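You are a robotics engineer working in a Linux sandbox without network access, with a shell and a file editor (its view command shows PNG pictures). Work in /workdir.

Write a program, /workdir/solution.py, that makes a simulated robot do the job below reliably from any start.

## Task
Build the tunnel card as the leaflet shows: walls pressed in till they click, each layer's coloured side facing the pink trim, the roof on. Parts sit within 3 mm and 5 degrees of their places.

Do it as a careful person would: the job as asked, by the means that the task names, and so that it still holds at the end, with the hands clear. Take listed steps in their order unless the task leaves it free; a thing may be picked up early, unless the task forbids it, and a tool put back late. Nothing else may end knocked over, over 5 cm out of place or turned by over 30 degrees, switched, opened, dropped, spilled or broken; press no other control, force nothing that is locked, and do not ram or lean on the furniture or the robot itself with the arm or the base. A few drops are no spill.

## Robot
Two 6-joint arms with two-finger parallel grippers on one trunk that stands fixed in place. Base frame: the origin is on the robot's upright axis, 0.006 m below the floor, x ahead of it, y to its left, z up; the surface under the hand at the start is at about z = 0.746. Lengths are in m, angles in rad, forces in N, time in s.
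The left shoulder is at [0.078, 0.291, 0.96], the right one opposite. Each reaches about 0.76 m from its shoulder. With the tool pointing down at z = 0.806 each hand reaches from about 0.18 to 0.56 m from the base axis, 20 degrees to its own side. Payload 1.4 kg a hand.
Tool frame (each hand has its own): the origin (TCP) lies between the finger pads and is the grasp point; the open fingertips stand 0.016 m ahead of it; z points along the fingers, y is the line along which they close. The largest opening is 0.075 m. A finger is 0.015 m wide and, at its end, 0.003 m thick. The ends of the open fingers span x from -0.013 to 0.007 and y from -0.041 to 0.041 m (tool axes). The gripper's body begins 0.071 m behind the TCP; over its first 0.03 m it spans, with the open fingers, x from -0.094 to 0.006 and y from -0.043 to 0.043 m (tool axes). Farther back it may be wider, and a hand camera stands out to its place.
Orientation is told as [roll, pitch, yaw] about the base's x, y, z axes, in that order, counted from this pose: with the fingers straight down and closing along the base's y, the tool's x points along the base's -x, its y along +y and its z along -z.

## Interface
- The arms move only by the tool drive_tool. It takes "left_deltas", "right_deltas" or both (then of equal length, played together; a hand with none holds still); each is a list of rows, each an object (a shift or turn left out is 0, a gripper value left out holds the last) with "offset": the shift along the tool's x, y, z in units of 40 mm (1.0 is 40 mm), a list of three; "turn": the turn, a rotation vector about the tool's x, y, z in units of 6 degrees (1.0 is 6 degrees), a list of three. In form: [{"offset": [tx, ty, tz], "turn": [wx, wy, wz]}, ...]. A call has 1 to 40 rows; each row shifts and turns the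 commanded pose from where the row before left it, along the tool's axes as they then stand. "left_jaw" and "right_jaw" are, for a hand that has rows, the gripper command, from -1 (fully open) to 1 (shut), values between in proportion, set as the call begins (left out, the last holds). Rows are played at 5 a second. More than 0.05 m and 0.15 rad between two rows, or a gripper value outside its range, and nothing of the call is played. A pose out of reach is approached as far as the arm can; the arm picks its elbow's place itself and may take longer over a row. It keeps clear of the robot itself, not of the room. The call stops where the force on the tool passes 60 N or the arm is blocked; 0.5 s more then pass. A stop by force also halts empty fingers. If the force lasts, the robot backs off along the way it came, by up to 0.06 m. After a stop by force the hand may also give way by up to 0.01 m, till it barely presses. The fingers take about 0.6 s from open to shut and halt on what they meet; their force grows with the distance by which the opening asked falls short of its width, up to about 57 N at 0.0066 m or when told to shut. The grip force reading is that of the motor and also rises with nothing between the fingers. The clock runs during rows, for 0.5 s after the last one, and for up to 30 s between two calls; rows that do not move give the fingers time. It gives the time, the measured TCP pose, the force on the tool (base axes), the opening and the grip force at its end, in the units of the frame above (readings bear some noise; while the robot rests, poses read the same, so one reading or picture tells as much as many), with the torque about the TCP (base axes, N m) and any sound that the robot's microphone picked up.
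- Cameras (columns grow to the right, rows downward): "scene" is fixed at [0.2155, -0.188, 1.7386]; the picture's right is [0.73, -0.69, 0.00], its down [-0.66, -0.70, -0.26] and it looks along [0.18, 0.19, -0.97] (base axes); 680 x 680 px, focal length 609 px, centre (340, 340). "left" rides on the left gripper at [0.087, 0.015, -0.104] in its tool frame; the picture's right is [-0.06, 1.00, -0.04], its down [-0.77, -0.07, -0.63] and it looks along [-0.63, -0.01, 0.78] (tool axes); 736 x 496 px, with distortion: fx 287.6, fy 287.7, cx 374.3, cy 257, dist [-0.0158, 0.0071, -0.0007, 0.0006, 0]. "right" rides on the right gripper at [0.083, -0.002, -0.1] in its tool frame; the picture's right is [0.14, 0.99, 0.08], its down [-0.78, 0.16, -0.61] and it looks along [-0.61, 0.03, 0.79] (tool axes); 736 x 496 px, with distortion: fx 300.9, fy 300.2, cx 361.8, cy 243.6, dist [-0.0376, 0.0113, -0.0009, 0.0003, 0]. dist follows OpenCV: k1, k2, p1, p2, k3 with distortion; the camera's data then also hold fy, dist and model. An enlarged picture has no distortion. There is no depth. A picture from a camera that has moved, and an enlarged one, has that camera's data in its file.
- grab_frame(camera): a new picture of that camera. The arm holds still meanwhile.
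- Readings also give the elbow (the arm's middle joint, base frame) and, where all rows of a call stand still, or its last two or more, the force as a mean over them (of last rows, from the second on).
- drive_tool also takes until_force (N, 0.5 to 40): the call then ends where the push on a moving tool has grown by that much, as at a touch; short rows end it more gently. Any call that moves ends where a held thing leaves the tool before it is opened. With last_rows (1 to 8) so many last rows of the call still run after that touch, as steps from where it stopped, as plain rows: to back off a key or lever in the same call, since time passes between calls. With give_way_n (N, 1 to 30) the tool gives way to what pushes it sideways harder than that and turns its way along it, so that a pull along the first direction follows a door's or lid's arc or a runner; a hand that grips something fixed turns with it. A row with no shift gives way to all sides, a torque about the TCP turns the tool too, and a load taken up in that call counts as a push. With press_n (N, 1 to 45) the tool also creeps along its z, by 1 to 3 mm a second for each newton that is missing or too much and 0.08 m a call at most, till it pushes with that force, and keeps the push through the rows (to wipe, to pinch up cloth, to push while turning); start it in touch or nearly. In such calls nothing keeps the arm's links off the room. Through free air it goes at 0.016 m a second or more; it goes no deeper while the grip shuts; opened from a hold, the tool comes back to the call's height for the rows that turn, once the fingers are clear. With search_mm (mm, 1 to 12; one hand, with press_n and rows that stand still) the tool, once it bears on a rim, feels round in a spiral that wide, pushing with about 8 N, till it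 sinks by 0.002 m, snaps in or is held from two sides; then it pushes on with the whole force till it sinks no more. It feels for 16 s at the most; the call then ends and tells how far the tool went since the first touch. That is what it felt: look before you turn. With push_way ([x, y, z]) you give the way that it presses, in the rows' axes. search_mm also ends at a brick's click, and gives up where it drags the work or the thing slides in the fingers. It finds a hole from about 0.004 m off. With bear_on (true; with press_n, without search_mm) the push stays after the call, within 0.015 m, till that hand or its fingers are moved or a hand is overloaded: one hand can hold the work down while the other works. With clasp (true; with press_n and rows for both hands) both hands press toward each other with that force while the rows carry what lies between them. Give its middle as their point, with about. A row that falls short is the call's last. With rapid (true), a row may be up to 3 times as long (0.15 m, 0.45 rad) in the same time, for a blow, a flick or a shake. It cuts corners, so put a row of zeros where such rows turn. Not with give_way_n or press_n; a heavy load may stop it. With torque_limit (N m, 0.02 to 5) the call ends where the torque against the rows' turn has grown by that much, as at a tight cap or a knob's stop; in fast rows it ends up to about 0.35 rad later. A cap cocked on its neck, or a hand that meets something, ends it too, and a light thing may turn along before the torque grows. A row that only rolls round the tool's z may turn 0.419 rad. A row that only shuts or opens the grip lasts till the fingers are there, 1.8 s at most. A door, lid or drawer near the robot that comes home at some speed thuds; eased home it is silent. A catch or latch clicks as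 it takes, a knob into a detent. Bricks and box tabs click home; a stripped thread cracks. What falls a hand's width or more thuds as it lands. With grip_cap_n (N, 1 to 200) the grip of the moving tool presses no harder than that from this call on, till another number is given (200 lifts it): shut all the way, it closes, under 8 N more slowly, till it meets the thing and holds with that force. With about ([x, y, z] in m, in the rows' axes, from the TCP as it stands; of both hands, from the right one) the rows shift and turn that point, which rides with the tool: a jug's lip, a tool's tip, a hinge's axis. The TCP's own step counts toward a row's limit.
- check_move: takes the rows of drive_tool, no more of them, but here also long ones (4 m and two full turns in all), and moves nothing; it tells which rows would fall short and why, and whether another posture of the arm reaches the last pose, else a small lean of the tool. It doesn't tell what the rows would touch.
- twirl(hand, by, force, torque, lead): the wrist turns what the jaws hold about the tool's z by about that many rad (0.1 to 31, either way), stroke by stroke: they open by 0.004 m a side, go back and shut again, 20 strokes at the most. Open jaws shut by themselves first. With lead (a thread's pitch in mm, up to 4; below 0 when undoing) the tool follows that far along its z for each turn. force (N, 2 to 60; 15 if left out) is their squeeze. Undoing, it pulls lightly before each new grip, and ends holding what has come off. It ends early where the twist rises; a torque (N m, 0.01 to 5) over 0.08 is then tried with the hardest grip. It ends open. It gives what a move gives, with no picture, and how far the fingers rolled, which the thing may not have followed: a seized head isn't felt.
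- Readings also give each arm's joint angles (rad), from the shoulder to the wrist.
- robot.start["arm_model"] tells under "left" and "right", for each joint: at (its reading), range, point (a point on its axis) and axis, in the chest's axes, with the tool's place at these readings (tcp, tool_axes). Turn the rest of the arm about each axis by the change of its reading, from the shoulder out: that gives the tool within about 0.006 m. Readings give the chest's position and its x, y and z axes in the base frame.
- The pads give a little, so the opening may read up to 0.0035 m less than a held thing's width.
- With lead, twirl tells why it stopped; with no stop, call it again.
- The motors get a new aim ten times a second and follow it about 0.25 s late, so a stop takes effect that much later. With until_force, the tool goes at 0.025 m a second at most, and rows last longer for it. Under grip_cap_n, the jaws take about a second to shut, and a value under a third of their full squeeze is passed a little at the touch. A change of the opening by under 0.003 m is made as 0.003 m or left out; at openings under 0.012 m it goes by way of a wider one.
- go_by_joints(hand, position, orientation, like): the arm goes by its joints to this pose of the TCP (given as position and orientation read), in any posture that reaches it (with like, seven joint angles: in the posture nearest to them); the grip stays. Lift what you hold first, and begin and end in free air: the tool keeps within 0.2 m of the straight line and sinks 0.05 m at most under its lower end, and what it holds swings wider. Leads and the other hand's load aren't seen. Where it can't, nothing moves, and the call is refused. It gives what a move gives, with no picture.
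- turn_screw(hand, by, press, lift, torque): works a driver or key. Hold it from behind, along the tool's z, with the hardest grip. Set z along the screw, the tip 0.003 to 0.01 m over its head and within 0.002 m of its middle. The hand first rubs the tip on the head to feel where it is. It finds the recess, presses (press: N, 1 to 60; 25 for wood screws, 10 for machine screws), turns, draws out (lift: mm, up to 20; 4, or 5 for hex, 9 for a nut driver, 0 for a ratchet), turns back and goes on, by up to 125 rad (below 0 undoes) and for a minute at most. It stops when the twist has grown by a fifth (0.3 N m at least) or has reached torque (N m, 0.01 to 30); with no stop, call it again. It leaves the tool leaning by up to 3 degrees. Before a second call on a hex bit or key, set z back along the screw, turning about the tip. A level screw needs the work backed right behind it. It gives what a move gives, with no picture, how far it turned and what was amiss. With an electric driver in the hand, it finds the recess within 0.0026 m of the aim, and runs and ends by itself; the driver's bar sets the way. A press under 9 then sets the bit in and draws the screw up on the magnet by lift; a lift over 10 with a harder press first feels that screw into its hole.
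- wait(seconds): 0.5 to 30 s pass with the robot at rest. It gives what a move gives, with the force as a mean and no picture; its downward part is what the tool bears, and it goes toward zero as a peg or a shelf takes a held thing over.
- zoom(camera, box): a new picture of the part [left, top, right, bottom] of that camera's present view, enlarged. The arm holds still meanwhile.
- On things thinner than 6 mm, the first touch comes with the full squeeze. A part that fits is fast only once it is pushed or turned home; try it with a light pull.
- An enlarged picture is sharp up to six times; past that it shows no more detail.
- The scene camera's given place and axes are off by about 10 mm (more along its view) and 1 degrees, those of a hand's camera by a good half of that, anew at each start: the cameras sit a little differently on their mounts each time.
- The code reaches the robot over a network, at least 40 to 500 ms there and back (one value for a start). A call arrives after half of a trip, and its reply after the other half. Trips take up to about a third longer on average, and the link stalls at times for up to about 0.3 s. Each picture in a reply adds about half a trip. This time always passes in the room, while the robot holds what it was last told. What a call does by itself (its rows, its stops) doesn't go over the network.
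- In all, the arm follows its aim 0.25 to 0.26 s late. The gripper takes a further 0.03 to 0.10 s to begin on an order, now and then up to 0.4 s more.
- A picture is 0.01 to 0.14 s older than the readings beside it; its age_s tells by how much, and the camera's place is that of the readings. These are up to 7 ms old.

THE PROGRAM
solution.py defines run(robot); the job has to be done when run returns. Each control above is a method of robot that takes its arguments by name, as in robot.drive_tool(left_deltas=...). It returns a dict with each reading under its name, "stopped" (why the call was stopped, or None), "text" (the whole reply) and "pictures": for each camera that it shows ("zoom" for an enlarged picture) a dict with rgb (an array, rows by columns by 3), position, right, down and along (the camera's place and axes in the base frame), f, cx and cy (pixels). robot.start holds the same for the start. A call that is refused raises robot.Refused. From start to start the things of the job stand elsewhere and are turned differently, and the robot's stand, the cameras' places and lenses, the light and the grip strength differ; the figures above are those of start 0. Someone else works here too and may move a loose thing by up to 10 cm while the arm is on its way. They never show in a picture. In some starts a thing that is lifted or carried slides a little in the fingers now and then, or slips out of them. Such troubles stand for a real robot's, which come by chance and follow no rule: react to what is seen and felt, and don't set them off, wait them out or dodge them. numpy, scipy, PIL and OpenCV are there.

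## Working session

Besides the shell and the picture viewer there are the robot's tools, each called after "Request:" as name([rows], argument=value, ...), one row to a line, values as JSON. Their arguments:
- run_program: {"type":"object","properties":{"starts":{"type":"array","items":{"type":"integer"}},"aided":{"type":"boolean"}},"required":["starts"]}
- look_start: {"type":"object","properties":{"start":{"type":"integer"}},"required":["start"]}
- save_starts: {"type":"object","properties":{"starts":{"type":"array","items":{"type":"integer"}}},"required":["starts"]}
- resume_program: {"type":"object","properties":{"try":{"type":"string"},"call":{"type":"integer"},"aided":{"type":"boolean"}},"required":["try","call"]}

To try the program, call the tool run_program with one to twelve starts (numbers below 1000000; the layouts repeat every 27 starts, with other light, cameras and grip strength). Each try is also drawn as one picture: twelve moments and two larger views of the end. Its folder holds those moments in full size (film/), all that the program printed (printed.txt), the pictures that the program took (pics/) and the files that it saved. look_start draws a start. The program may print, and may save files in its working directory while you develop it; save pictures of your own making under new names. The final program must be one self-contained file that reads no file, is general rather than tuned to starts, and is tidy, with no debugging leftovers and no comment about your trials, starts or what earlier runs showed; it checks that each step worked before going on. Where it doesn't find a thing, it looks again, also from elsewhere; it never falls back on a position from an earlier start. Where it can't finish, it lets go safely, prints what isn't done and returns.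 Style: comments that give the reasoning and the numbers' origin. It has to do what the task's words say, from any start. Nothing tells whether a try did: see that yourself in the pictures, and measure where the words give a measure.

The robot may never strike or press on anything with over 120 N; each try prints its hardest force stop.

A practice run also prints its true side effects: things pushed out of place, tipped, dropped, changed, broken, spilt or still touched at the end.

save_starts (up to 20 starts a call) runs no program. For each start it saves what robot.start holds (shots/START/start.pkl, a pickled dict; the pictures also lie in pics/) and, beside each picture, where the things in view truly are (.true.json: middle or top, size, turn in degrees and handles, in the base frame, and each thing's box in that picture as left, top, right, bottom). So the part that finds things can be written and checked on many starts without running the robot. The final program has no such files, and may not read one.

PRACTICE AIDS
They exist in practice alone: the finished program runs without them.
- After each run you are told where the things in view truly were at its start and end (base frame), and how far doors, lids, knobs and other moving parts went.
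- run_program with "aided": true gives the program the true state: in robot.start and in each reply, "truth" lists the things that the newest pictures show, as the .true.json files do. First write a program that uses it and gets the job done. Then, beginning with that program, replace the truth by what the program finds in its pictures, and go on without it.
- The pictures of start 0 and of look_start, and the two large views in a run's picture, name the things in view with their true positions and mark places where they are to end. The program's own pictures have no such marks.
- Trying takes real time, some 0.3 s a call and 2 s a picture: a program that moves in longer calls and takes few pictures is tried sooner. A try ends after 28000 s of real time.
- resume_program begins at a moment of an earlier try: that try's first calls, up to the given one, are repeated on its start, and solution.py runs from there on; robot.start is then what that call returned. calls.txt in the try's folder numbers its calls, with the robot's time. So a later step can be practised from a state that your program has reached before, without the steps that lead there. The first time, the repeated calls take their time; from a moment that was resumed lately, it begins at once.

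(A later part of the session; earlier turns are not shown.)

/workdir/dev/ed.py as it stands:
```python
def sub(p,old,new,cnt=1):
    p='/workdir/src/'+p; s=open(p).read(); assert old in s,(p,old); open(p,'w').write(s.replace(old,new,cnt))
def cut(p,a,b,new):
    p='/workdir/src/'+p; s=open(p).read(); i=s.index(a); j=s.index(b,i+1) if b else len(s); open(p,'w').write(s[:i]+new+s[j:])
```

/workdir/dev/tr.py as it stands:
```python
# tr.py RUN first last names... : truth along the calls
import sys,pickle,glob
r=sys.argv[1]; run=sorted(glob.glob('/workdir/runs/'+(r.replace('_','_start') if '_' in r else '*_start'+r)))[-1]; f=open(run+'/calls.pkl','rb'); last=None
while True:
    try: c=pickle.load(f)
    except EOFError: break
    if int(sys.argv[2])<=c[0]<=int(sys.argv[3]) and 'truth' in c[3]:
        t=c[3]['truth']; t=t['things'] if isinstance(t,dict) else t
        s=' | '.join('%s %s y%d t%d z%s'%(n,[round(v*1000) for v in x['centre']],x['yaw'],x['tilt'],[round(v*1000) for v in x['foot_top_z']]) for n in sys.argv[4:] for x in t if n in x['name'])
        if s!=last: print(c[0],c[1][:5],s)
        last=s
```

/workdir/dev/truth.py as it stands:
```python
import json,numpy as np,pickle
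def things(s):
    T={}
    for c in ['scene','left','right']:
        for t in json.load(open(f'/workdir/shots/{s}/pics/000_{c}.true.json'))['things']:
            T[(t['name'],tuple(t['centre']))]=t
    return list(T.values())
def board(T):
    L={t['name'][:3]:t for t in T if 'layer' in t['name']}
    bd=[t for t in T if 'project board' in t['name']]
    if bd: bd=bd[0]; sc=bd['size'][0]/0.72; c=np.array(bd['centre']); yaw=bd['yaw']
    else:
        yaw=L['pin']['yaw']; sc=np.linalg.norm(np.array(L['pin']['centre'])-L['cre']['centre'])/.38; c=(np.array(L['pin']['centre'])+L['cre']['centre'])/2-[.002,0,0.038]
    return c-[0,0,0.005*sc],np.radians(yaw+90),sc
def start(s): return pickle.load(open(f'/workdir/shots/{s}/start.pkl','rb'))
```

View /workdir/m.png

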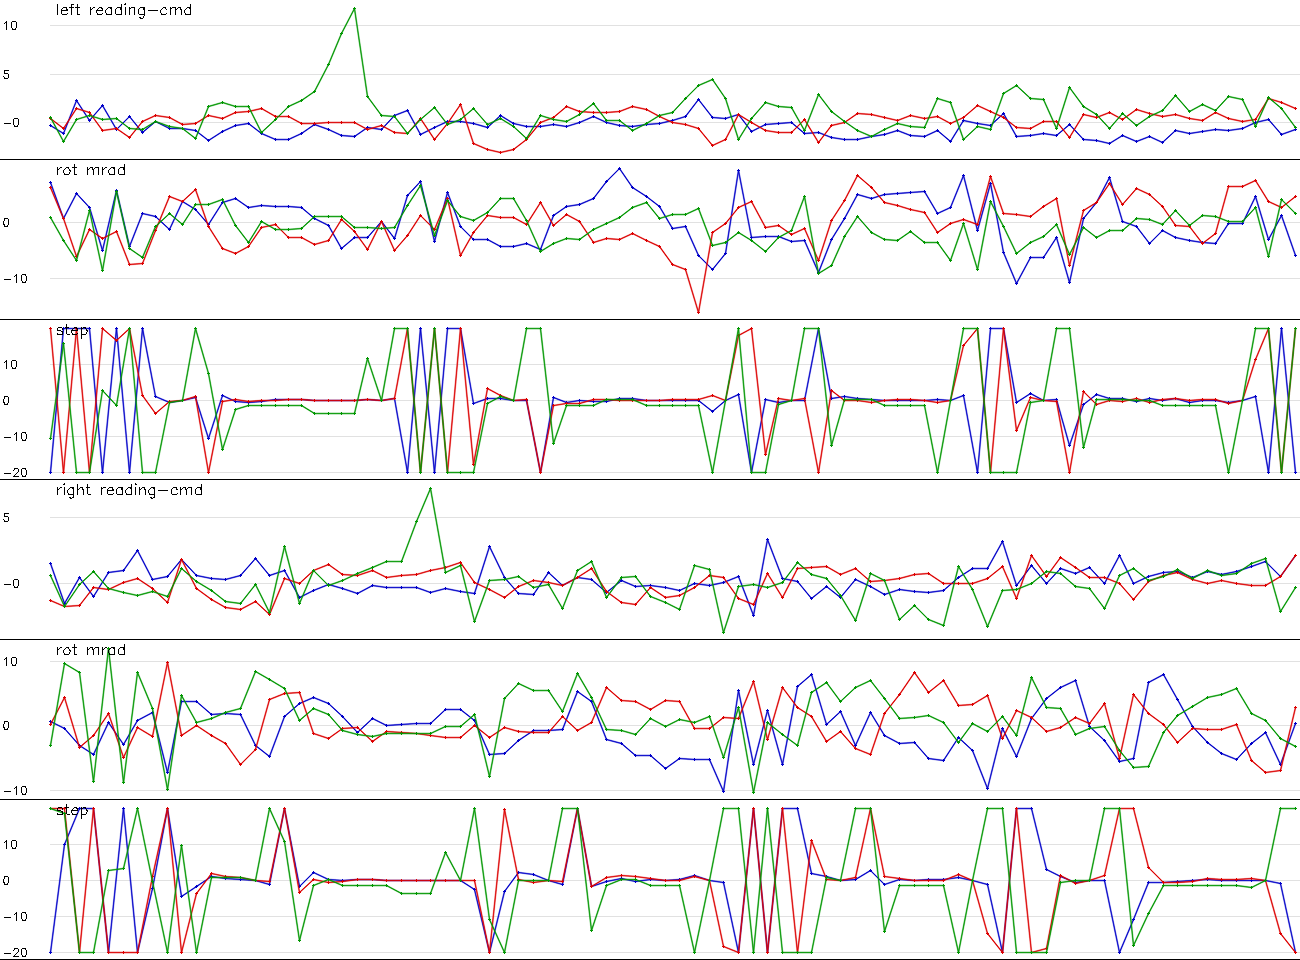

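```bash
cd /workdir && grep -e glance -e locate -e watch -e PLACED runs/013_start1/log.txt | sed -n '11,88p' | sed -E 's/ slid.*//; s/ base \[[^]]*\]$//; s/(locate [a-z ]+ \[[^]]*\]) \[[^]]*\]/\1/; s/ +/ /g; s/ 0\.96[0-9]*$//' | cut -c1-100
```

```text
26 41s locate layer [0.96] [ 0.03 -0.02 0.11 -0.01 -0.1 -0.06]
26 41s locate layer [0.59 0.93] [ 0.29 -0.04 0.24 -0.01 -2.74 -0.07]
26 41s locate layer [0.89] [ 0.08 -0.05 -0.04 0.02 -0.12 0.05]
26 41s locate layer [0.54 0.97] [-0.33 0.02 0.29 -0.01 2.9 0.02]
26 41s locate layer [0.96] [ 0.09 -0.01 0.15 0.02 -0.13 -0. ]
29 50s glance left 0.933 [ 1.7 -0.25 0.88 -0.03 -0.19 -0.22]
29 50s locate left wall [0.93] [-0.11 -0.05 0. -0. -0.01 0.08]
36 66s glance right 0.924 [-1.06 -0.69 -1.7 0.17 -0.19 -0.16]
37 66s glance left 0.773 [-1.76 -0.1 0.13 0.13 0.38 0.43]
38 66s glance right 0.924 [-0.04 0.01 -0.06 0. 0. 0. ]
40 66s locate left wall [0.91] [ 0.61 0.29 0.38 0.69 -0.13 0. ]
40 66s locate base [0.93] [-0.09 -0.06 -0.03 0.02 -0.02 0.02]
40 66s watch left wall 0.906 [-0.75 1.08 28.28 0.53 -0.45 -0.09]
42 69s glance left 0.759 [ 0.03 -0.35 -0.07 -0.09 0.06 0.05]
43 69s glance right 0.915 [-0.45 -0.24 0.24 -0.04 0.06 0.02]
45 69s locate left wall [0.86] [-0.03 0.27 0.11 0.07 -0.1 0.1 ]
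45 69s locate base [0.93] [ 0.19 0.08 -0.03 0.05 0.01 0.02]
45 69s watch left wall 0.856 [ 1.11 0.16 14.65 0.25 -0.29 0.02]
59 87s glance left 0.832 [ 1. 0.36 0.94 0.01 0.09 -0.25]
60 87s glance right 0.915 [-0.3 -0.3 0.24 -0.06 0.04 0.01]
60 87s locate base [0.85] [ 0.9 -0.1 0.02 0. -0.01 -0.35]
60 87s PLACED left wall 0.807 [ 0.01 -0.17 0.04 0.01 0.02 0.46]
63 94s glance right 0.88 [-0.29 -0.06 0.92 -0. 0.22 0.13]
63 94s locate right wall [0.93] [-0. 0.16 -0.14 0.12 0.02 -0.12]
72 112s glance left 0.921 [ 0.95 -0.29 -0.95 0.18 -0.01 0.28]
73 112s glance left 0.928 [ 0.24 0.04 0.01 -0.02 -0.01 0.02]
74 112s glance right 0.893 [ 1.87 -0.43 -0.7 -0.29 -0.15 -0.11]
76 112s locate right wall [0.84 0.84 0.84] [-0.02 1.7 0.58 0.16 -0.24 -0.15]
76 112s locate base [0.89] [-0.05 0.08 -0.05 -0.05 -0.05 -0.01]
76 112s watch right wall 0.839 [ 1.94 4.52 31.51 0.5 -0.09 -0.14]
78 116s glance left 0.92 [-0.16 0.06 -0.15 0.09 0.06 -0.05]
79 116s glance right 0.839 [ 0.39 -0.95 0.37 0.11 0.03 -0.12]
81 116s locate right wall [0.84 0.84 0.84] [-0.98 0.17 -0.81 -0.12 0.11 0.03]
81 116s locate base [0.95] [ 0.28 0.06 -0.07 -0.15 0.07 -0.12]
81 116s watch right wall 0.839 [-3.18 -0.16 8.76 0.09 0.15 -0.01]
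94 133s glance left 0.915 [ 0.22 0.01 0.31 -0. -0.02 -0.03]
95 133s glance right 0.927 [-0.59 0.19 0.8 -0.1 -0.22 0.23]
95 133s locate base [0.94] [-0.11 0.01 0. -0.03 -0.02 -0.03]
95 133s PLACED right wall 0.865 [ 0.01 0.18 0.03 0.07 0.07 -0.12]
98 141s glance right 0.937 [ 0.32 0.14 -1.25 0.02 0.29 0.04]
98 141s locate orange layer [0.91] [ 0. -0.2 -0.04 0. 0.08 -0.02]
106 157s glance left 0.912 [ 0.43 -0.49 -1.23 -0.17 -0.02 -0.11]
107 157s glance left 0.921 [ 0.08 -0.11 -0.14 -0.02 0. -0.01]
108 157s glance right 0.901 [-1.1 0.34 -0.66 0.08 -0.25 -0.16]
110 157s locate orange layer [0.41 0.93] [ 1.71 1.58 1.41 0.06 -0.37 0.04]
110 157s locate base [0.85] [ 0.01 -0.11 -0. -0. 0. 0.13]
110 157s watch orange layer 0.933 [ 2.86 2.48 117.67 0.39 -0.55 0.26]
112 160s glance left 0.921 [ 0.57 -0.06 0.04 -0.02 -0.06 -0.02]
113 160s glance right 0.891 [-0.57 -0.29 -0.5 -0.08 0.08 0.05]
115 160s locate orange layer [0.93] [ 0.77 -1.6 -0.89 -0.2 -0.04 -0.2 ]
115 160s locate base [0.85] [ 0.16 0. -0. 0. -0. -0.04]
115 160s watch orange layer 0.928 [ 0.63 -1.23 102.73 -0.27 0.03 -0.38]
125 176s glance left 0.924 [ 0.36 -0.08 -0.07 -0.01 -0.04 -0. ]
126 176s glance right 0.932 [0.77 0.15 1.91 0.08 0.31 0.18]
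126 176s locate base [0.92] [ 0.2 0.56 0.02 0.01 0. -0.08]
126 176s PLACED orange layer 0.561 [ 0.36 0.1 0.17 -0.01 0.51 -0.21]
129 183s glance left 0.837 [-0.18 0.17 1.09 -0.14 -0.17 -0.11]
129 183s locate purple layer [0.91] [-0. 0.25 0.02 -0.02 0.14 -0.1 ]
137 199s glance right 0.92 [-0.91 -0.22 -1.31 -0.05 -0.3 -0.1 ]
138 199s glance left 0.906 [ 0.15 0.36 0.62 0.22 -0.1 0.08]
139 199s glance right 0.919 [-0.02 -0.01 -0.28 -0.01 -0.01 0. ]
141 199s locate purple layer [0.9] [ 0.19 0.94 0.64 0.17 -0.21 -0.09]
141 199s locate base [0.94] [ 0.23 0.42 0.05 -0.01 0.04 0.04]
141 199s watch purple layer 0.897 [ -0.4 1.77 115.62 0.13 -0.02 -0.51]
143 201s glance left 0.899 [ 0.59 -0.53 -1.19 -0.01 0.14 -0.1 ]
144 201s glance right 0.919 [-0.03 -0.22 0.21 -0.03 -0.08 0.02]
146 201s locate purple layer [0.91] [ 0.92 1.45 -0.27 0. 0.02 0.15]
146 201s locate base [0.95] [ 0.03 0.02 0.09 -0.01 0.03 -0.01]
146 201s watch purple layer 0.914 [ 1.34 2. 102.62 0.39 -0.3 0.17]
161 221s glance left 0.903 [-0.5 -0.03 1.99 0.03 -0.19 -0.09]
162 221s glance right 0.929 [-0.27 -0.32 0.21 -0.04 0.09 -0. ]
162 221s locate base [0.69 0.69 0.69] [ 1.45 0.45 0.02 0. 0.01 -1.32]
162 221s PLACED purple layer 0.84 [ 0.31 0.02 0.02 -0.07 0.34 -0. ]
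165 229s glance left 0.901 [-0.15 -0.93 -1.95 -0.16 0.31 -0.11]
165 229s locate teal layer [0.89] [-0.04 0.19 -0. -0.02 0.06 0.06]
172 243s glance right 0.886 [-0.28 -0.54 0.25 -0.11 0.06 -0.04]
173 243s glance left 0.91 [ 0.46 0.69 -0.35 0.12 -0.07 0.09]
174 243s glance right 0.896 [-0.09 -0.22 -0.02 -0.03 0.01 -0. ]
```

```bash
cd /workdir && python3 -c "
import cv2,glob
a=cv2.imread('runs/013_start0/film.png')[600:]
b=cv2.imread(sorted(glob.glob('runs/013_start0/film/*'))[-1])[220:420,300:500]
import numpy as np
cv2.imwrite('m.png',np.hstack([cv2.resize(b,(400,400),interpolation=cv2.INTER_CUBIC),a[:,660:1260]]))"
```

```text
(no output)
```

View /workdir/m.png

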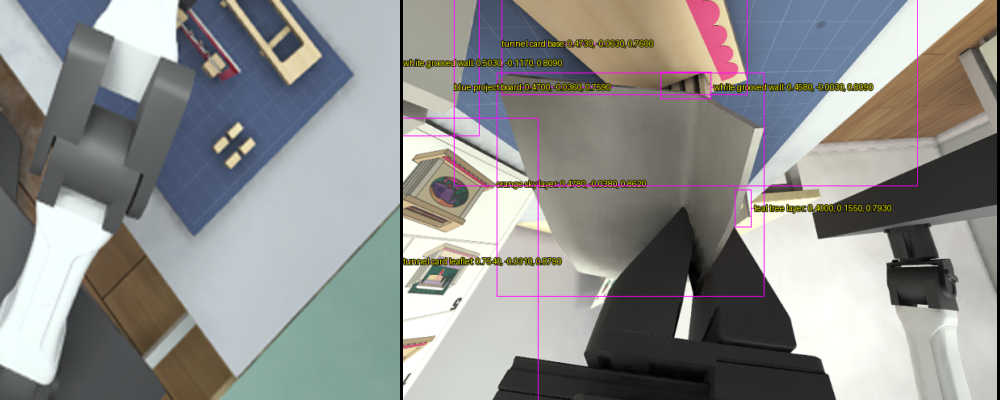

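```bash
cd /workdir
OMP_NUM_THREADS=1 python3 dev/snap.py 013_1 17 29 37 -s 0.9
```

```text
(no output)
```

View /workdir/m.png

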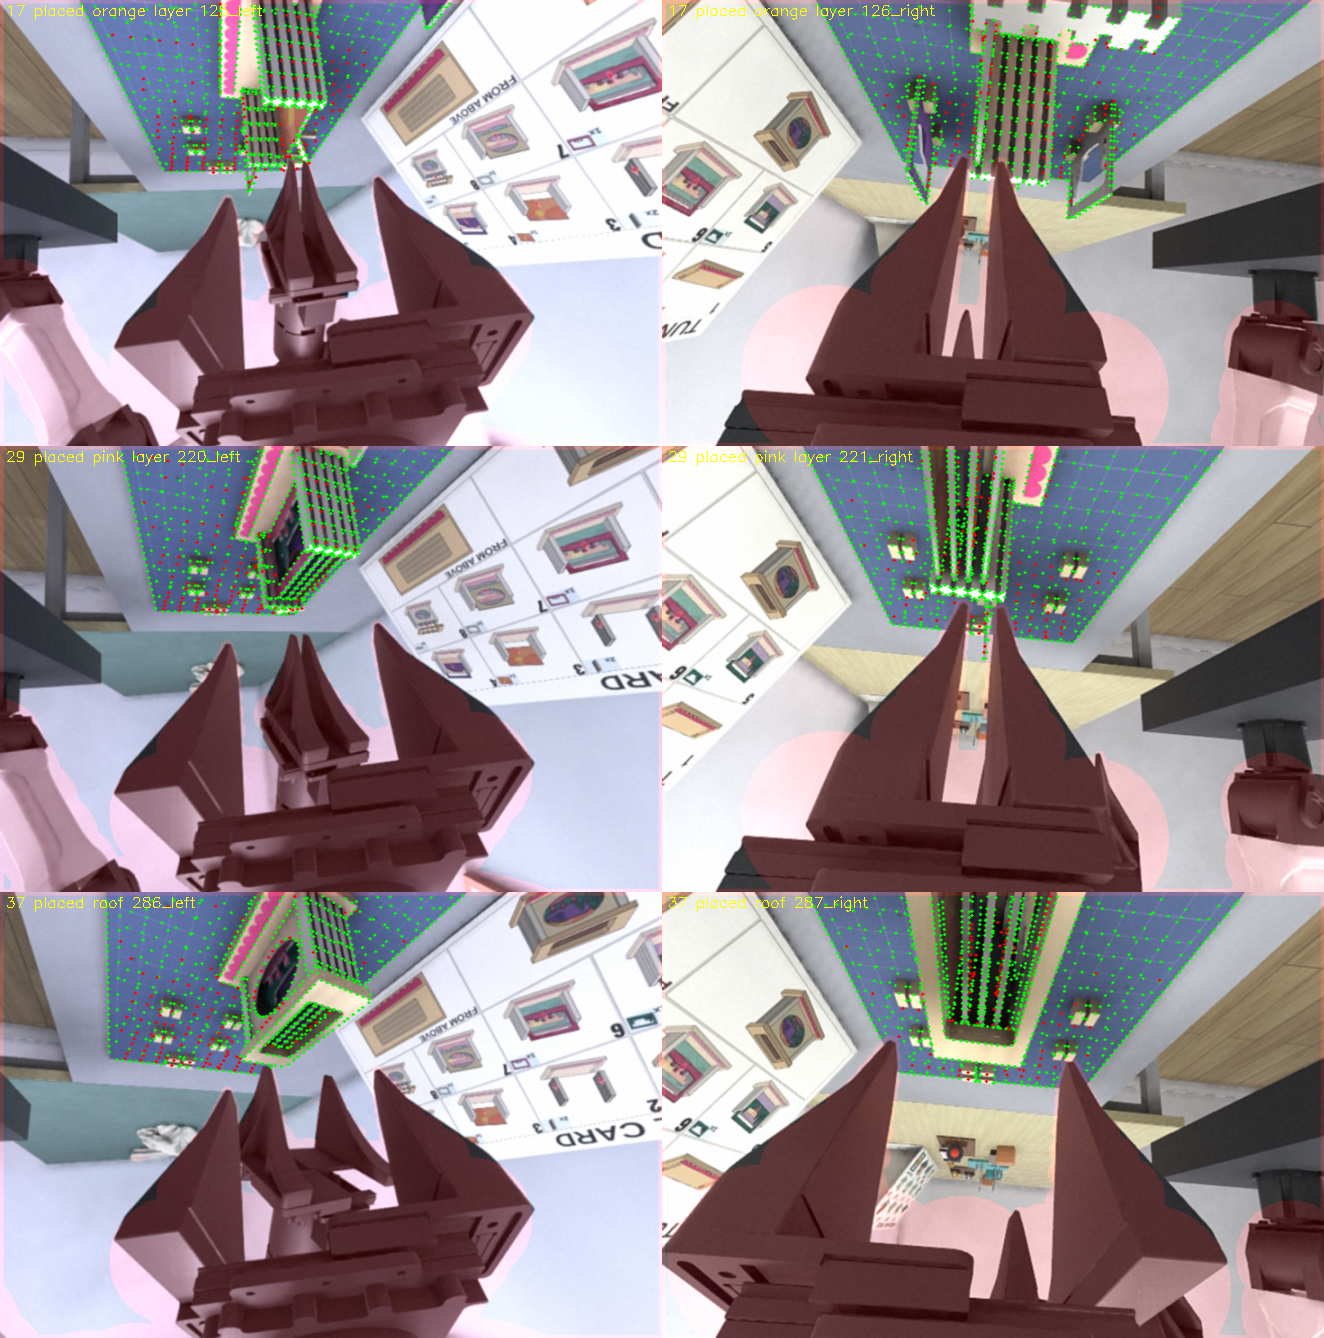

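```bash
cd /workdir && wc -l src/*.py && cat build.py && cat src/a_base.py src/b_shapes.py src/c_kit.py
```

```text
   44 src/a_base.py
   45 src/b_shapes.py
  108 src/c_kit.py
  296 src/d_vision.py
  208 src/e_arm.py
  218 src/f_cell.py
  138 src/g_find.py
  129 src/h_plan.py
  186 src/i_job.py
 1372 total
import sys,re,glob
# build.py final | dev [extra files]
mode=sys.argv[1]; files=sorted(glob.glob('/workdir/src/*.py')); s=''
for f in files:
    s+=open(f).read()
    if f.endswith('a_base.py') and mode!='final': s+=open('/workdir/dev/log.py').read()
if mode=='final': s=''.join(l for l in s.splitlines(True) if not l.rstrip().endswith('# DEV'))
for f in sys.argv[2:]: s+='\n'+open(f).read()
open('/workdir/solution.py' if mode!='lib' else '/workdir/dev/lib.py','w').write(s); compile(s,'solution.py','exec')
from collections import namedtuple
from functools import lru_cache
from itertools import permutations, product

import cv2
import numpy as np
from scipy.spatial.distance import cdist
from scipy.spatial.transform import Rotation

DEG = np.pi / 180


# ---------------------------------------------------------------------------------------------
# Poses are 4 x 4 matrices. A "step" is six numbers: a shift and a rotation vector.
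# ---------------------------------------------------------------------------------------------

def pose(place=(0, 0, 0), turn=(0, 0, 0)):
    """The pose with this origin, turned by a rotation vector or matrix."""
    T = np.eye(4)
    T[:3, :3] = turn if np.ndim(turn) == 2 else cv2.Rodrigues(np.array(turn, float))[0]
    T[:3, 3] = place
    return T


def inverse(T):
    return pose(-T[:3, :3].T @ T[:3, 3], T[:3, :3].T)


def stepped(T, step):
    """T after a step that is given in its own axes."""
    return T @ pose(step[:3], step[3:])


def step_between(A, B):
    D = inverse(A) @ B
    return np.r_[D[:3, 3], Rotation.from_matrix(D[:3, :3]).as_rotvec()]


def carry(T, points):
    return np.asarray(points) @ T[:3, :3].T + T[:3, 3]


def unit(v):
    return v / np.maximum(np.linalg.norm(v, axis=-1, keepdims=True), 1e-12)


class Shape:
    """A rigid part as its sharp edges (to match with pictures) and boxes (what it hides)."""

    def __init__(self):
        self.edges, self.boxes = [], []

    def edge(self, a, b, side_a, side_b, line=False):
        """An edge with the normals of the two faces that meet in it; or a printed thin line.
        The last column is, for one of many parallel edges, how far along x the next one lies."""
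        self.edges.append(np.r_[a, b, side_a, side_b, line, 0])

    def prism(self, outline, low, high, axis=2, ends=(0, 1), sides=True):
        """Edges of an outline (anticlockwise round material) drawn out along an axis."""
        def lift(p, h):
            return np.roll([p[0], p[1], h], axis + 1)
        outline = np.array(outline, float)
        run = unit(np.roll(outline, -1, 0) - outline)
        out = [lift((d[1], -d[0]), 0) for d in run]
        for i, (p, q) in enumerate(zip(outline, np.roll(outline, -1, 0))):
            for end in ends:
                h = (low, high)[end]
                self.edge(lift(p, h), lift(q, h), out[i], lift((0, 0), 2 * end - 1))
            if sides and out[i] @ out[i - 1] < 0.75:
                self.edge(lift(p, low), lift(p, high), out[i], out[i - 1])

    def box(self, x, y, dx, dy, low, high):
        self.boxes.append([x - dx / 2, y - dy / 2, low, x + dx / 2, y + dy / 2, high])

    def done(self):
        self.edges, self.boxes = np.array(self.edges), np.array(self.boxes)
        # Points on the edges of the box round it, to keep it clear of things when it is carried.
        self.low, self.high = self.edges[:, :3].min(0), self.edges[:, :3].max(0)
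        marks = [np.linspace(a, b, int((b - a) / 8) + 2) for a, b in zip(self.low, self.high)]
        grid = np.stack(np.meshgrid(*marks), -1).reshape(-1, 3)
        self.hull = grid[((grid == self.low) | (grid == self.high)).sum(1) >= 2]
        return self


def oblong(x, y, dx, dy):
    return np.array([[-1, -1], [1, -1], [1, 1], [-1, 1]]) * [dx / 2, dy / 2] + [x, y]


UP = np.array([0.0, 0.0, 1.0])


# ---------------------------------------------------------------------------------------------
# The kit, as measured in close-up pictures. Board axes: the origin is the middle of the blue
# top, x points away from the pink trim, y to the robot's left, z up. Kits differ in size but
# not in proportion, so lengths on the board are in the kit's own millimetres (a grid square
# is 20); how long these are is found from the arms' motion.
# ---------------------------------------------------------------------------------------------

BASE_TOP, SLOT_FLOOR, SLOT_X, SLOT_Y = 12, 4, 10, 63      # slots of 51 x 13 for walls of 50 x 12
WALL_HEIGHT, GROOVE_PITCH = 105, 9.8                      # grooves 3.9 wide for layers 3 thick
LAYER_WIDTH, LAYER_HEIGHT = 121, 90
ROOF_POCKET = 6                                           # how far the roof sinks over the walls
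LAYERS = {"orange": None, "purple": "frame", "teal": "frame", "pink": "frame", "cream": "oval"}
LAYER_STANDS = [(-85, 190), (0, 190), (90, 190), (-80, -190), (5, -190)]
WALL_STANDS = [(20, 315), (-40, -315)]
ROOF_STAND = (95, -220, 8)
TABLE = -8


def board_shape():
    """The board with its grid and the stands for the parts."""
    s = Shape()
    s.prism(oblong(0, 0, 299.4, 719.6), TABLE, 0, ends=(1,), sides=False)
    for x in range(-140, 141, 20):
        s.edge((x, -350, 0), (x, 350, 0), UP, UP, line=True)
    for y in range(-350, 351, 20):
        s.edge((-140, y, 0), (140, y, 0), UP, UP, line=True)
    blocks = [(*c, 10, 20) for stand in LAYER_STANDS for c in oblong(*stand, 14, 76)]
    blocks += [(*c, 20, 10) for stand in WALL_STANDS for c in oblong(*stand, 27, 23)]
    for block in blocks:
        s.prism(oblong(*block), 0, 17.6, ends=(1,))
        s.box(*block, 0, 18)
    for y in (-40, 40):
        s.box(ROOF_STAND[0], ROOF_STAND[1] + y, 60, 8, 0, 8)
    return s.done()


def base_shape():
    """A plate with two slots; as it is laid out, its axes are those of the board."""
    s = Shape()
    s.prism(oblong(2, 0, 84, 156), 0, BASE_TOP)
    s.edge((-23.7, -70, BASE_TOP), (-23.7, 70, BASE_TOP), UP, UP)      # the trim's straight side
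    s.box(2, 0, 84, 156, 0, SLOT_FLOOR)
    for piece in ((2, 0, 84, 113), (2, 73.75, 84, 8.5), (2, -73.75, 84, 8.5),
                  (-27.75, 0, 24.5, 156), (39.75, 0, 8.5, 156)):
        s.box(*piece, 0, BASE_TOP)
    for y in (-SLOT_Y, SLOT_Y):
        for top in (SLOT_FLOOR, BASE_TOP):
            s.prism(oblong(SLOT_X, y, 51, 13)[::-1], 0, top, ends=(1,), sides=False)
    return s.done()


def wall_shape():
    """Five grooves in either face; the origin is in the middle of its foot."""
    s = Shape()
    face = [(-25, -6)]
    for x in np.arange(-2, 3) * GROOVE_PITCH:
        face += [(x - 1.93, -6), (x - 1.93, -2), (x + 1.93, -2), (x + 1.93, -6)]
    face = np.array(face + [(25, -6)])
    s.prism(np.r_[face, -face], 0, WALL_HEIGHT)
    for edge in s.edges:
        edge[13] = 3.9 * (edge[2] != edge[5] and abs(edge[0]) < 24)
    s.box(0, 0, 50, 4, 0, WALL_HEIGHT)
    for a, b in zip(face[0::4, 0], face[1::4, 0]):
        s.box((a + b) / 2, 0, b - a, 12, 0, WALL_HEIGHT)
    return s.done()


def layer_shape(window):
    """The coloured side faces -x; the origin is in the middle of its foot."""
    s = Shape()
    y, z = LAYER_WIDTH / 2, LAYER_HEIGHT
    s.prism([(2.5 - y, 0), (y - 2.5, 0), (y, 2.5), (y, z), (-y, z), (-y, 2.5)], -1.47, 1.47, axis=0)
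    s.box(0, 0, 2.94, LAYER_WIDTH, 0, z)
    if window == "oval":
        t = -np.arange(32) * np.pi / 16
        s.prism(np.c_[47 * np.cos(t), 46 + 32 * np.sin(t)], -1.47, 1.47, axis=0)
    if window == "frame":
        for x in (-1.47, 1.47):
            for a, b in (((-44, 77), (44, 77)), ((-50.5, 50), (-50.5, 70)), ((50.5, 50), (50.5, 70))):
                s.edge((x, *a), (x, *b), (x, 0, 0), (x, 0, 0))
    return s.done()


def roof_shape():
    """A frame round a window; the origin is in the middle of its underside."""
    s = Shape()
    s.prism(oblong(0, 0, 59, 150), 0, 12)
    window = np.array([(20.8, 47), (20.8, -47), (17.8, -50), (-17.8, -50)])
    s.prism(np.r_[window, -window], 0, 12, sides=False)
    for side in (-1, 1):
        s.box(side * 25.15, 0, 8.7, 150, 0, 12)
        s.box(0, side * 62.5, 59, 25, 0, 12)
    return s.done()


def finger_shape(opening):
    """The fingers' outline as their own camera sees it (tool axes, true millimetres)."""
    s = Shape()
    outline = np.array([(5.8, 22.8, -47.8), (5.6, 21.5, -44), (5.7, 8.6, -13.5), (5.5, 7.5, -10.3),
                        (5.5, 2.9, 15.5), (6, 1.8, 16.2), (4.7, 0, 16.5), (-5.2, 0, 16.5),
                        (-16.2, 0, 4.7), (-26.1, 0.6, -6.3), (-50, 2.1, -33)])
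    for side in (-1, 1):
        line = (outline + [0, opening / 2, 0]) * [1, side, 1]
        for a, b in zip(line, line[1:]):
            s.edge(a, b, (1, 0, 0), (1, 0, 0))
    return s.done()
```

```bash
cd /workdir && cat src/d_vision.py
```

```text
# ---------------------------------------------------------------------------------------------
# Seeing. The parts' edges are laid over the pictures and the poses of parts and cameras are
# adjusted till they agree. The board is the reference, so no reading of the arms enters.
# ---------------------------------------------------------------------------------------------

class Body:
    """Something with a pose on the board, and with what is expected of that pose."""

    def __init__(self, T, shape=None, name=""):
        self.shape, self.name = shape, name
        self.expect(T, 5, 3)

    def expect(self, T, mm, degrees):
        """Start from T, which may be off by so much along and about the body's own axes."""
        self.T = self.expected = T
        self.slack = np.r_[np.broadcast_to(mm, 3), np.broadcast_to(degrees, 3) * DEG]


class Picture:
    """A picture freed of its distortion."""

    def __init__(self, data):
        rgb, self.f = data["rgb"], np.array([data["f"], data.get("fy", data["f"])])
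        self.centre = np.array([data["cx"], data["cy"]]) - 0.5      # counted from pixel middles
        self.size = np.array(rgb.shape[1::-1])
        self.usable = np.zeros(rgb.shape[:2], np.uint8)
        self.usable[4:-4, 4:-4] = 1
        if data.get("dist") is not None:
            K = np.diag([*self.f, 1.0])
            K[:2, 2] = self.centre
            u, v = cv2.initUndistortRectifyMap(K, np.array(data["dist"], float), None, K,
                                               tuple(self.size), cv2.CV_32F)
            rgb = cv2.remap(rgb, u, v, cv2.INTER_CUBIC, borderMode=cv2.BORDER_REPLICATE)
            self.usable &= cv2.remap(self.usable, u, v, cv2.INTER_NEAREST)
        self.rgb = cv2.GaussianBlur(rgb.astype(np.float32), (0, 0), 0.6)
        self.edge_maps = {}
        self.src = data.get("src")  # DEV

    def project(self, p):
        return p[..., :2] / np.maximum(p[..., 2:], 5) * self.f + self.centre

    def pixel(self, uv):
        """Row and column; what lies outside falls on the rim, which is never usable."""
        uv = np.clip(uv + 0.5, 0, self.size - 1).astype(np.intp)
        return uv[..., 1], uv[..., 0]

    def cover(self, centres, radii):
        """Leave out where these balls (camera axes) are seen: the robot is in the way there."""
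        ahead = centres[:, 2] > radii + 15
        centres, radii = centres[ahead], radii[ahead]
        sizes = self.f[0] * (radii + 2) * np.linalg.norm(centres, axis=1) / centres[:, 2] ** 2
        for (u, v), size in zip(self.project(centres), sizes):
            cv2.circle(self.usable, (int(u), int(v)), int(size), 0, -1)

    def edge_map(self, blur):
        """For eight directions, how near each pixel is to a clear edge across that direction."""
        if blur not in self.edge_maps:
            smooth = cv2.GaussianBlur(self.rgb, (0, 0), 0.8)
            gx, gy = (cv2.Sobel(smooth, cv2.CV_32F, *d, scale=1 / 8) for d in ((1, 0), (0, 1)))
            a, b = (gx * gx - gy * gy).sum(2), (2 * gx * gy).sum(2)
            power = np.hypot(a, b)
            layers = []
            for angle in np.arange(8) * np.pi / 4:
                along = np.maximum((a * np.cos(angle) + b * np.sin(angle)) / (power + 60), 0)
                near = cv2.dilate(np.float32(along ** 2 * self.usable), np.ones((blur | 1,) * 2))
                layers.append(cv2.GaussianBlur(near, (0, 0), blur / 2))
            layers = np.stack(layers, 2)
            self.edge_maps[blur] = (layers - 0.5 * layers.mean(2, keepdims=True)) \
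                * self.usable[..., None]
        return self.edge_maps[blur]


class View(Body):
    """A camera at one place (x right, y down, z ahead) with the pictures taken from there."""

    def __init__(self, T, pictures):
        super().__init__(T)
        self.pictures = pictures


def hidden(points, eye, bodies):
    """Which points (board axes) have one of the bodies between them and the eye."""
    ray = unit(eye - points)
    result = np.zeros(len(points), bool)
    for body in bodies:
        p = carry(inverse(body.T), points)[:, None]
        d = 1 / (ray @ body.T[:3, :3] + 1e-9)[:, None]
        a = (body.shape.boxes[:, :3] + 0.05 - p) * d
        b = (body.shape.boxes[:, 3:] - 0.05 - p) * d
        enter, leave = np.minimum(a, b).max(2), np.maximum(a, b).min(2)
        short = enter < np.linalg.norm(eye - points, axis=1)[:, None]
        result |= ((enter < leave) & (leave > 0) & short).any(1)
    return result


def edge_points(body, view, picture, bodies, gap=7):
    """Points every few pixels on the body's visible edges: place in the body's axes, the
    edge's normal in the picture, and the edge's number."""
    e = body.shape.edges
    M = inverse(view.T) @ body.T
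    eye = inverse(M)[:3, 3]
    run = e[:, 3:6] - e[:, :3]
    length = np.linalg.norm(run, axis=1)
    # Points are laid densely in space and then thinned to even gaps in the picture.
    count = np.ceil(length / np.clip(length / 40, 0.6, 2.5)).astype(int)
    which = np.repeat(np.arange(len(e)), count)
    first = np.cumsum(count) - count
    dp = (run / count[:, None])[which]
    p = e[which, :3] + dp * (np.arange(len(which)) - first[which] + 0.5)[:, None]
    pc = carry(M, p)
    uv = picture.project(pc)
    duv = picture.project(carry(M, p + dp / 2)) - picture.project(carry(M, p - dp / 2))
    pixels = np.minimum(np.linalg.norm(duv, axis=1), 50)
    gone = np.cumsum(pixels)
    gone -= (gone - pixels)[first][which]
    left = gone[first + count - 1][which] - gone
    gaps = gap * (1 + 1.5 * e[which, 12:].any(1))
    keep = np.floor((gone - left) / 2 / gaps) > np.floor(((gone - left) / 2 - pixels) / gaps)
    keep &= (np.minimum(gone - pixels / 2, left + pixels / 2) > 1.5) & (pc[:, 2] > 20)
    keep &= picture.usable[picture.pixel(uv)] > 0
    p, uv, normal, which = p[keep], uv[keep], unit(duv[keep, ::-1] * [1, -1]), which[keep]
    sight = unit(eye - p)
    keep = np.maximum((sight * e[which, 6:9]).sum(1), (sight * e[which, 9:12]).sum(1)) > 0.03
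    apart = picture.project(carry(M, p + e[which, 13:] * [1, 0, 0])) - uv
    keep &= (e[which, 13] == 0) | (np.abs((apart * normal).sum(1)) > 2)
    keep[keep] = ~hidden(carry(body.T, p[keep]), view.T[:3, 3], bodies)
    return p[keep], normal[keep], which[keep]


def find_edges(picture, uv, normal, line, reach):
    """How far along its normal the picture's edge lies from each point, and how clear it is."""
    s = np.arange(-reach - 4, reach + 4.1, 0.5)
    along = normal[:, ::-1] * [-1, 1]
    profile = 0
    for side in (-1.3, 0, 1.3):
        at = uv + along * side * (1 + line[:, None])
        at = np.float32(at[:, None] + normal[:, None] * s[:, None])
        profile += cv2.remap(picture.rgb, at[..., 0], at[..., 1], cv2.INTER_CUBIC,
                             borderMode=cv2.BORDER_REPLICATE) / 3
    # An edge is a step in colour; a grid line is brighter than both its sides.
    step = np.linalg.norm(profile[:, 6:-2] - profile[:, 2:-6], axis=2) / 2
    grey = profile.mean(2)
    ridge = 2 * (grey[:, 4:-4] - (grey[:, :-8] + grey[:, 8:]) / 2)
    ridge = np.where(np.abs(grey[:, :-8] - grey[:, 8:]) < 20, ridge, 0)
    strength, s = np.where(line[:, None] > 0, ridge, step), s[5:-5]
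    before, here, after = strength[:, :-2], strength[:, 1:-1], strength[:, 2:]
    clear = np.maximum(here, 0) ** 2 / (here ** 2 + 8 ** 2)
    merit = (here >= before) * (here > after) * clear * np.maximum(here, 0) ** 0.3
    best = np.arange(len(uv)), (merit * np.exp(-(s / reach) ** 2)).argmax(1)
    before, here, after = before[best], here[best], after[best]
    shift = s[best[1]] + 0.25 * (after - before) / np.maximum(2 * here - before - after, 1e-3)
    return shift, clear[best] * (merit[best] > 0)


def slopes(body, view, picture, points):
    """Where these points lie in the picture, and how far (px) a step of the body or of the
    camera moves them across their edges."""
    p, normal, _ = points
    M = inverse(view.T) @ body.T
    pc = carry(M, p)
    g = normal * picture.f / pc[:, 2:]
    g = np.c_[g, -(g * pc[:, :2]).sum(1) / pc[:, 2]]
    gb = g @ M[:3, :3]
    return picture.project(pc), np.c_[gb, np.cross(p, gb)], -np.c_[g, np.cross(pc, g)]


def importance(by_body, slack):
    """Weights for edge points, larger for the few that alone fix some direction of the pose."""
    J = by_body * slack
    leverage = (J @ np.linalg.inv(J.T @ J + 100 * np.eye(6)) * J).sum(1)
    return 0.5 + 0.5 * leverage * len(J) / (leverage.sum() + 1e-9)


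def fit(views, bodies, matched, free, reaches=(6, 4, 2.5, 1.5)):
    """Adjust the poses of the free bodies and views till the edges of the matched bodies lie
    on those in the pictures. Gives, for each matched body, the share of its edges found."""
    slot = {b: slice(6 * i, 6 * i + 6) for i, b in enumerate(free)}
    hold = np.concatenate([b.slack for b in free]) ** -2.0
    for reach in reaches:
        groups = [(b, v, pic, edge_points(b, v, pic, bodies))
                  for b in matched for v in views for pic in v.pictures]
        groups = [group for group in groups if len(group[3][0])]
        if not groups:
            return dict.fromkeys(matched, 0.0)
        for _ in range(2):
            columns = []
            for body, view, picture, points in groups:
                uv, by_body, by_view = slopes(body, view, picture, points)
                line = body.shape.edges[points[2], 12]
                rows = np.zeros((len(uv), len(hold)))
                for thing, change in ((body, by_body), (view, by_view)):
                    if thing in slot:
                        rows[:, slot[thing]] = change
                columns.append((rows, by_body, np.where(line, -1, matched.index(body)),
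                                *find_edges(picture, uv, points[1], line, reach)))
            J, by_body, owner, shift, clear = map(np.concatenate, zip(*columns))
            back = np.concatenate([step_between(b.T, b.expected) for b in free])
            step = np.zeros(len(hold))
            # Far-off matches lose their say. Neighbouring points err alike, so each one is
            # counted as good to a pixel only.
            for width in np.array([1, 0.7, 0.5, 0.4, 0.4]) * reach:
                weight = clear / (1 + ((shift - J @ step) / width) ** 2) ** 2
                step = np.linalg.solve(J.T @ (J * weight[:, None]) + np.diag(hold),
                                       J.T @ (weight * shift) + hold * back)
            for body in free:
                body.T = stepped(body.T, step[slot[body]])
    found, shares = (np.abs(shift - J @ step) < 1) & (clear > 0.3), {}
    for i, body in enumerate(matched):
        weight = importance(by_body[owner == i], body.slack)
        shares[body] = weight @ found[owner == i] / (weight.sum() + 5)
    return shares


def colours(picture):
    """Hue (degrees) and saturation (0 to 1) of each pixel."""
    hsv = cv2.cvtColor(cv2.GaussianBlur(picture.rgb, (0, 0), 1) + 4, cv2.COLOR_RGB2HSV)
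    return hsv[..., 0], hsv[..., 1]


def place_by_colour(view, bodies, mm, degrees, random):
    """A first rough pose of a camera that may be far off: try many poses of the board, keep
    those that lay its blue top and pink trim best on these colours, and narrow in on them."""
    picture = view.pictures[0]
    hue, saturation = colours(picture)
    blue = (np.abs(hue - 224) < 24) * np.clip((saturation - 0.17) / 0.1, 0, 1)
    pink = (np.abs((hue + 20) % 360 - 180) > 155) * np.clip((saturation - 0.25) / 0.15, 0, 1)
    maps = np.float32(np.dstack([2 * blue - 1, 2 * pink - 1]) * picture.usable[..., None])
    x, y = (g.ravel() for g in np.meshgrid(np.arange(-175, 176, 17.5), np.arange(-385, 386, 17.5)))
    on_board = (np.abs(x) < 150) & (np.abs(y) < 360)
    on_base = (np.abs(x - 2) < 42) & (np.abs(y) < 78)
    tops = np.r_[bodies[0].shape.boxes, bodies[1].shape.boxes]
    tops = np.c_[(tops[:, :2] + tops[:, 3:5]) / 2, tops[:, 5]]
    trim = [(-31, y, 12) for y in range(-63, 64, 7)]
    points = np.r_[np.c_[x, y, 12 * on_base], tops, trim]
    # The base, the holders and the trim are small but they alone fix the board's long axis.
    weight = np.r_[np.where(on_base, -3, 2 * on_board - 1), [-2] * len(tops), [3] * len(trim)]
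    channel = np.r_[[0] * (len(x) + len(tops)), [1] * len(trim)]
    start, mean = inverse(view.T), np.zeros(6)
    spread = np.diag(np.r_[np.broadcast_to(mm, 3), np.broadcast_to(degrees, 3) * DEG] ** 2)
    for blur in (9, 7, 5, 4, 3, 3, 2, 2, 2, 1.5, 1.5, 1.5):
        seen = ~hidden(points, view.T[:3, 3], bodies)
        steps = random.multivariate_normal(mean, spread, 3000 if blur > 6 else 700)
        turns = start[:3, :3] @ Rotation.from_rotvec(steps[:, 3:]).as_matrix()
        p = points[seen] @ turns.transpose(0, 2, 1) + carry(start, steps[:, :3])[:, None]
        value = cv2.GaussianBlur(maps, (0, 0), blur)[(*picture.pixel(picture.project(p)),
                                                      channel[seen])]
        best = steps[np.argsort(value @ weight[seen])[-40:]]
        spread = 1.5 * np.cov(best.T) + 0.2 * np.outer(best.mean(0) - mean, best.mean(0) - mean)
        mean = best.mean(0)
        view.T = inverse(stepped(start, mean))


def edge_scores(body, views, bodies, poses, blur, most=140):
    """How well the body's edges, as now visible, would lie on edges at each of these poses."""
    total, count = np.zeros(len(poses)), 20
    for view in views:
        picture = view.pictures[0]
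        points = edge_points(body, view, picture, bodies, gap=4)
        weight = np.cumsum(importance(slopes(body, view, picture, points)[1], body.slack))
        chosen = np.searchsorted(weight, np.arange(0, len(weight) - 0.5, max(len(weight) / most, 1)))
        p, normal = points[0][chosen], points[1][chosen]
        way = np.rint(np.arctan2(normal[:, 1], normal[:, 0]) / np.pi * 8).astype(int) % 8
        M = np.float32(inverse(view.T) @ poses)
        at = picture.project(np.float32(p) @ M[:, :3, :3].transpose(0, 2, 1) + M[:, None, :3, 3])
        total += picture.edge_map(blur)[(*picture.pixel(at), way)].sum(1)
        count += len(p)
    return total / count


def search(body, views, bodies, random, blurs=(8, 6, 4, 3, 2, 2)):
    """Move the body to where its edges fit best within its slack: for errors too large for fit."""
    mean, spread = np.zeros(6), np.diag(body.slack ** 2)
    body.T = body.expected
    for blur in blurs:
        steps = random.multivariate_normal(mean, spread, 1500)
        poses = np.tile(np.eye(4), (len(steps), 1, 1))
        poses[:, :3, :3] = Rotation.from_rotvec(steps[:, 3:]).as_matrix()
        poses[:, :3, 3] = steps[:, :3]
        score = edge_scores(body, views, bodies, body.expected @ poses, blur)
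        best = steps[np.argsort(score - 0.002 * ((steps / body.slack) ** 2).sum(1))[-40:]]
        mean, spread = best.mean(0), 1.7 * np.cov(best.T)
        body.T = stepped(body.expected, best[-1])


def locate(body, views, bodies, random, enough=0.85):
    """Fit a body where it is expected; if that leaves edges unexplained, search round it too."""
    results = [(fit(views, bodies, [body], [body], (4, 2.5, 1.5))[body], body.T)]
    for blurs in ((3, 2, 2), (6, 4, 3, 2, 2)):
        if max(found for found, _ in results) < enough:
            search(body, views, bodies, random, blurs)
            results.append((fit(views, bodies, [body], [body], (4, 2.5, 1.5))[body], body.T))
    found, body.T = max(results, key=lambda result: result[0])
    LOG('  locate', body.name, np.array([r[0] for r in results]), SIX(body.T), SIX(inverse(body.expected) @ body.T))  # DEV
    return found
```

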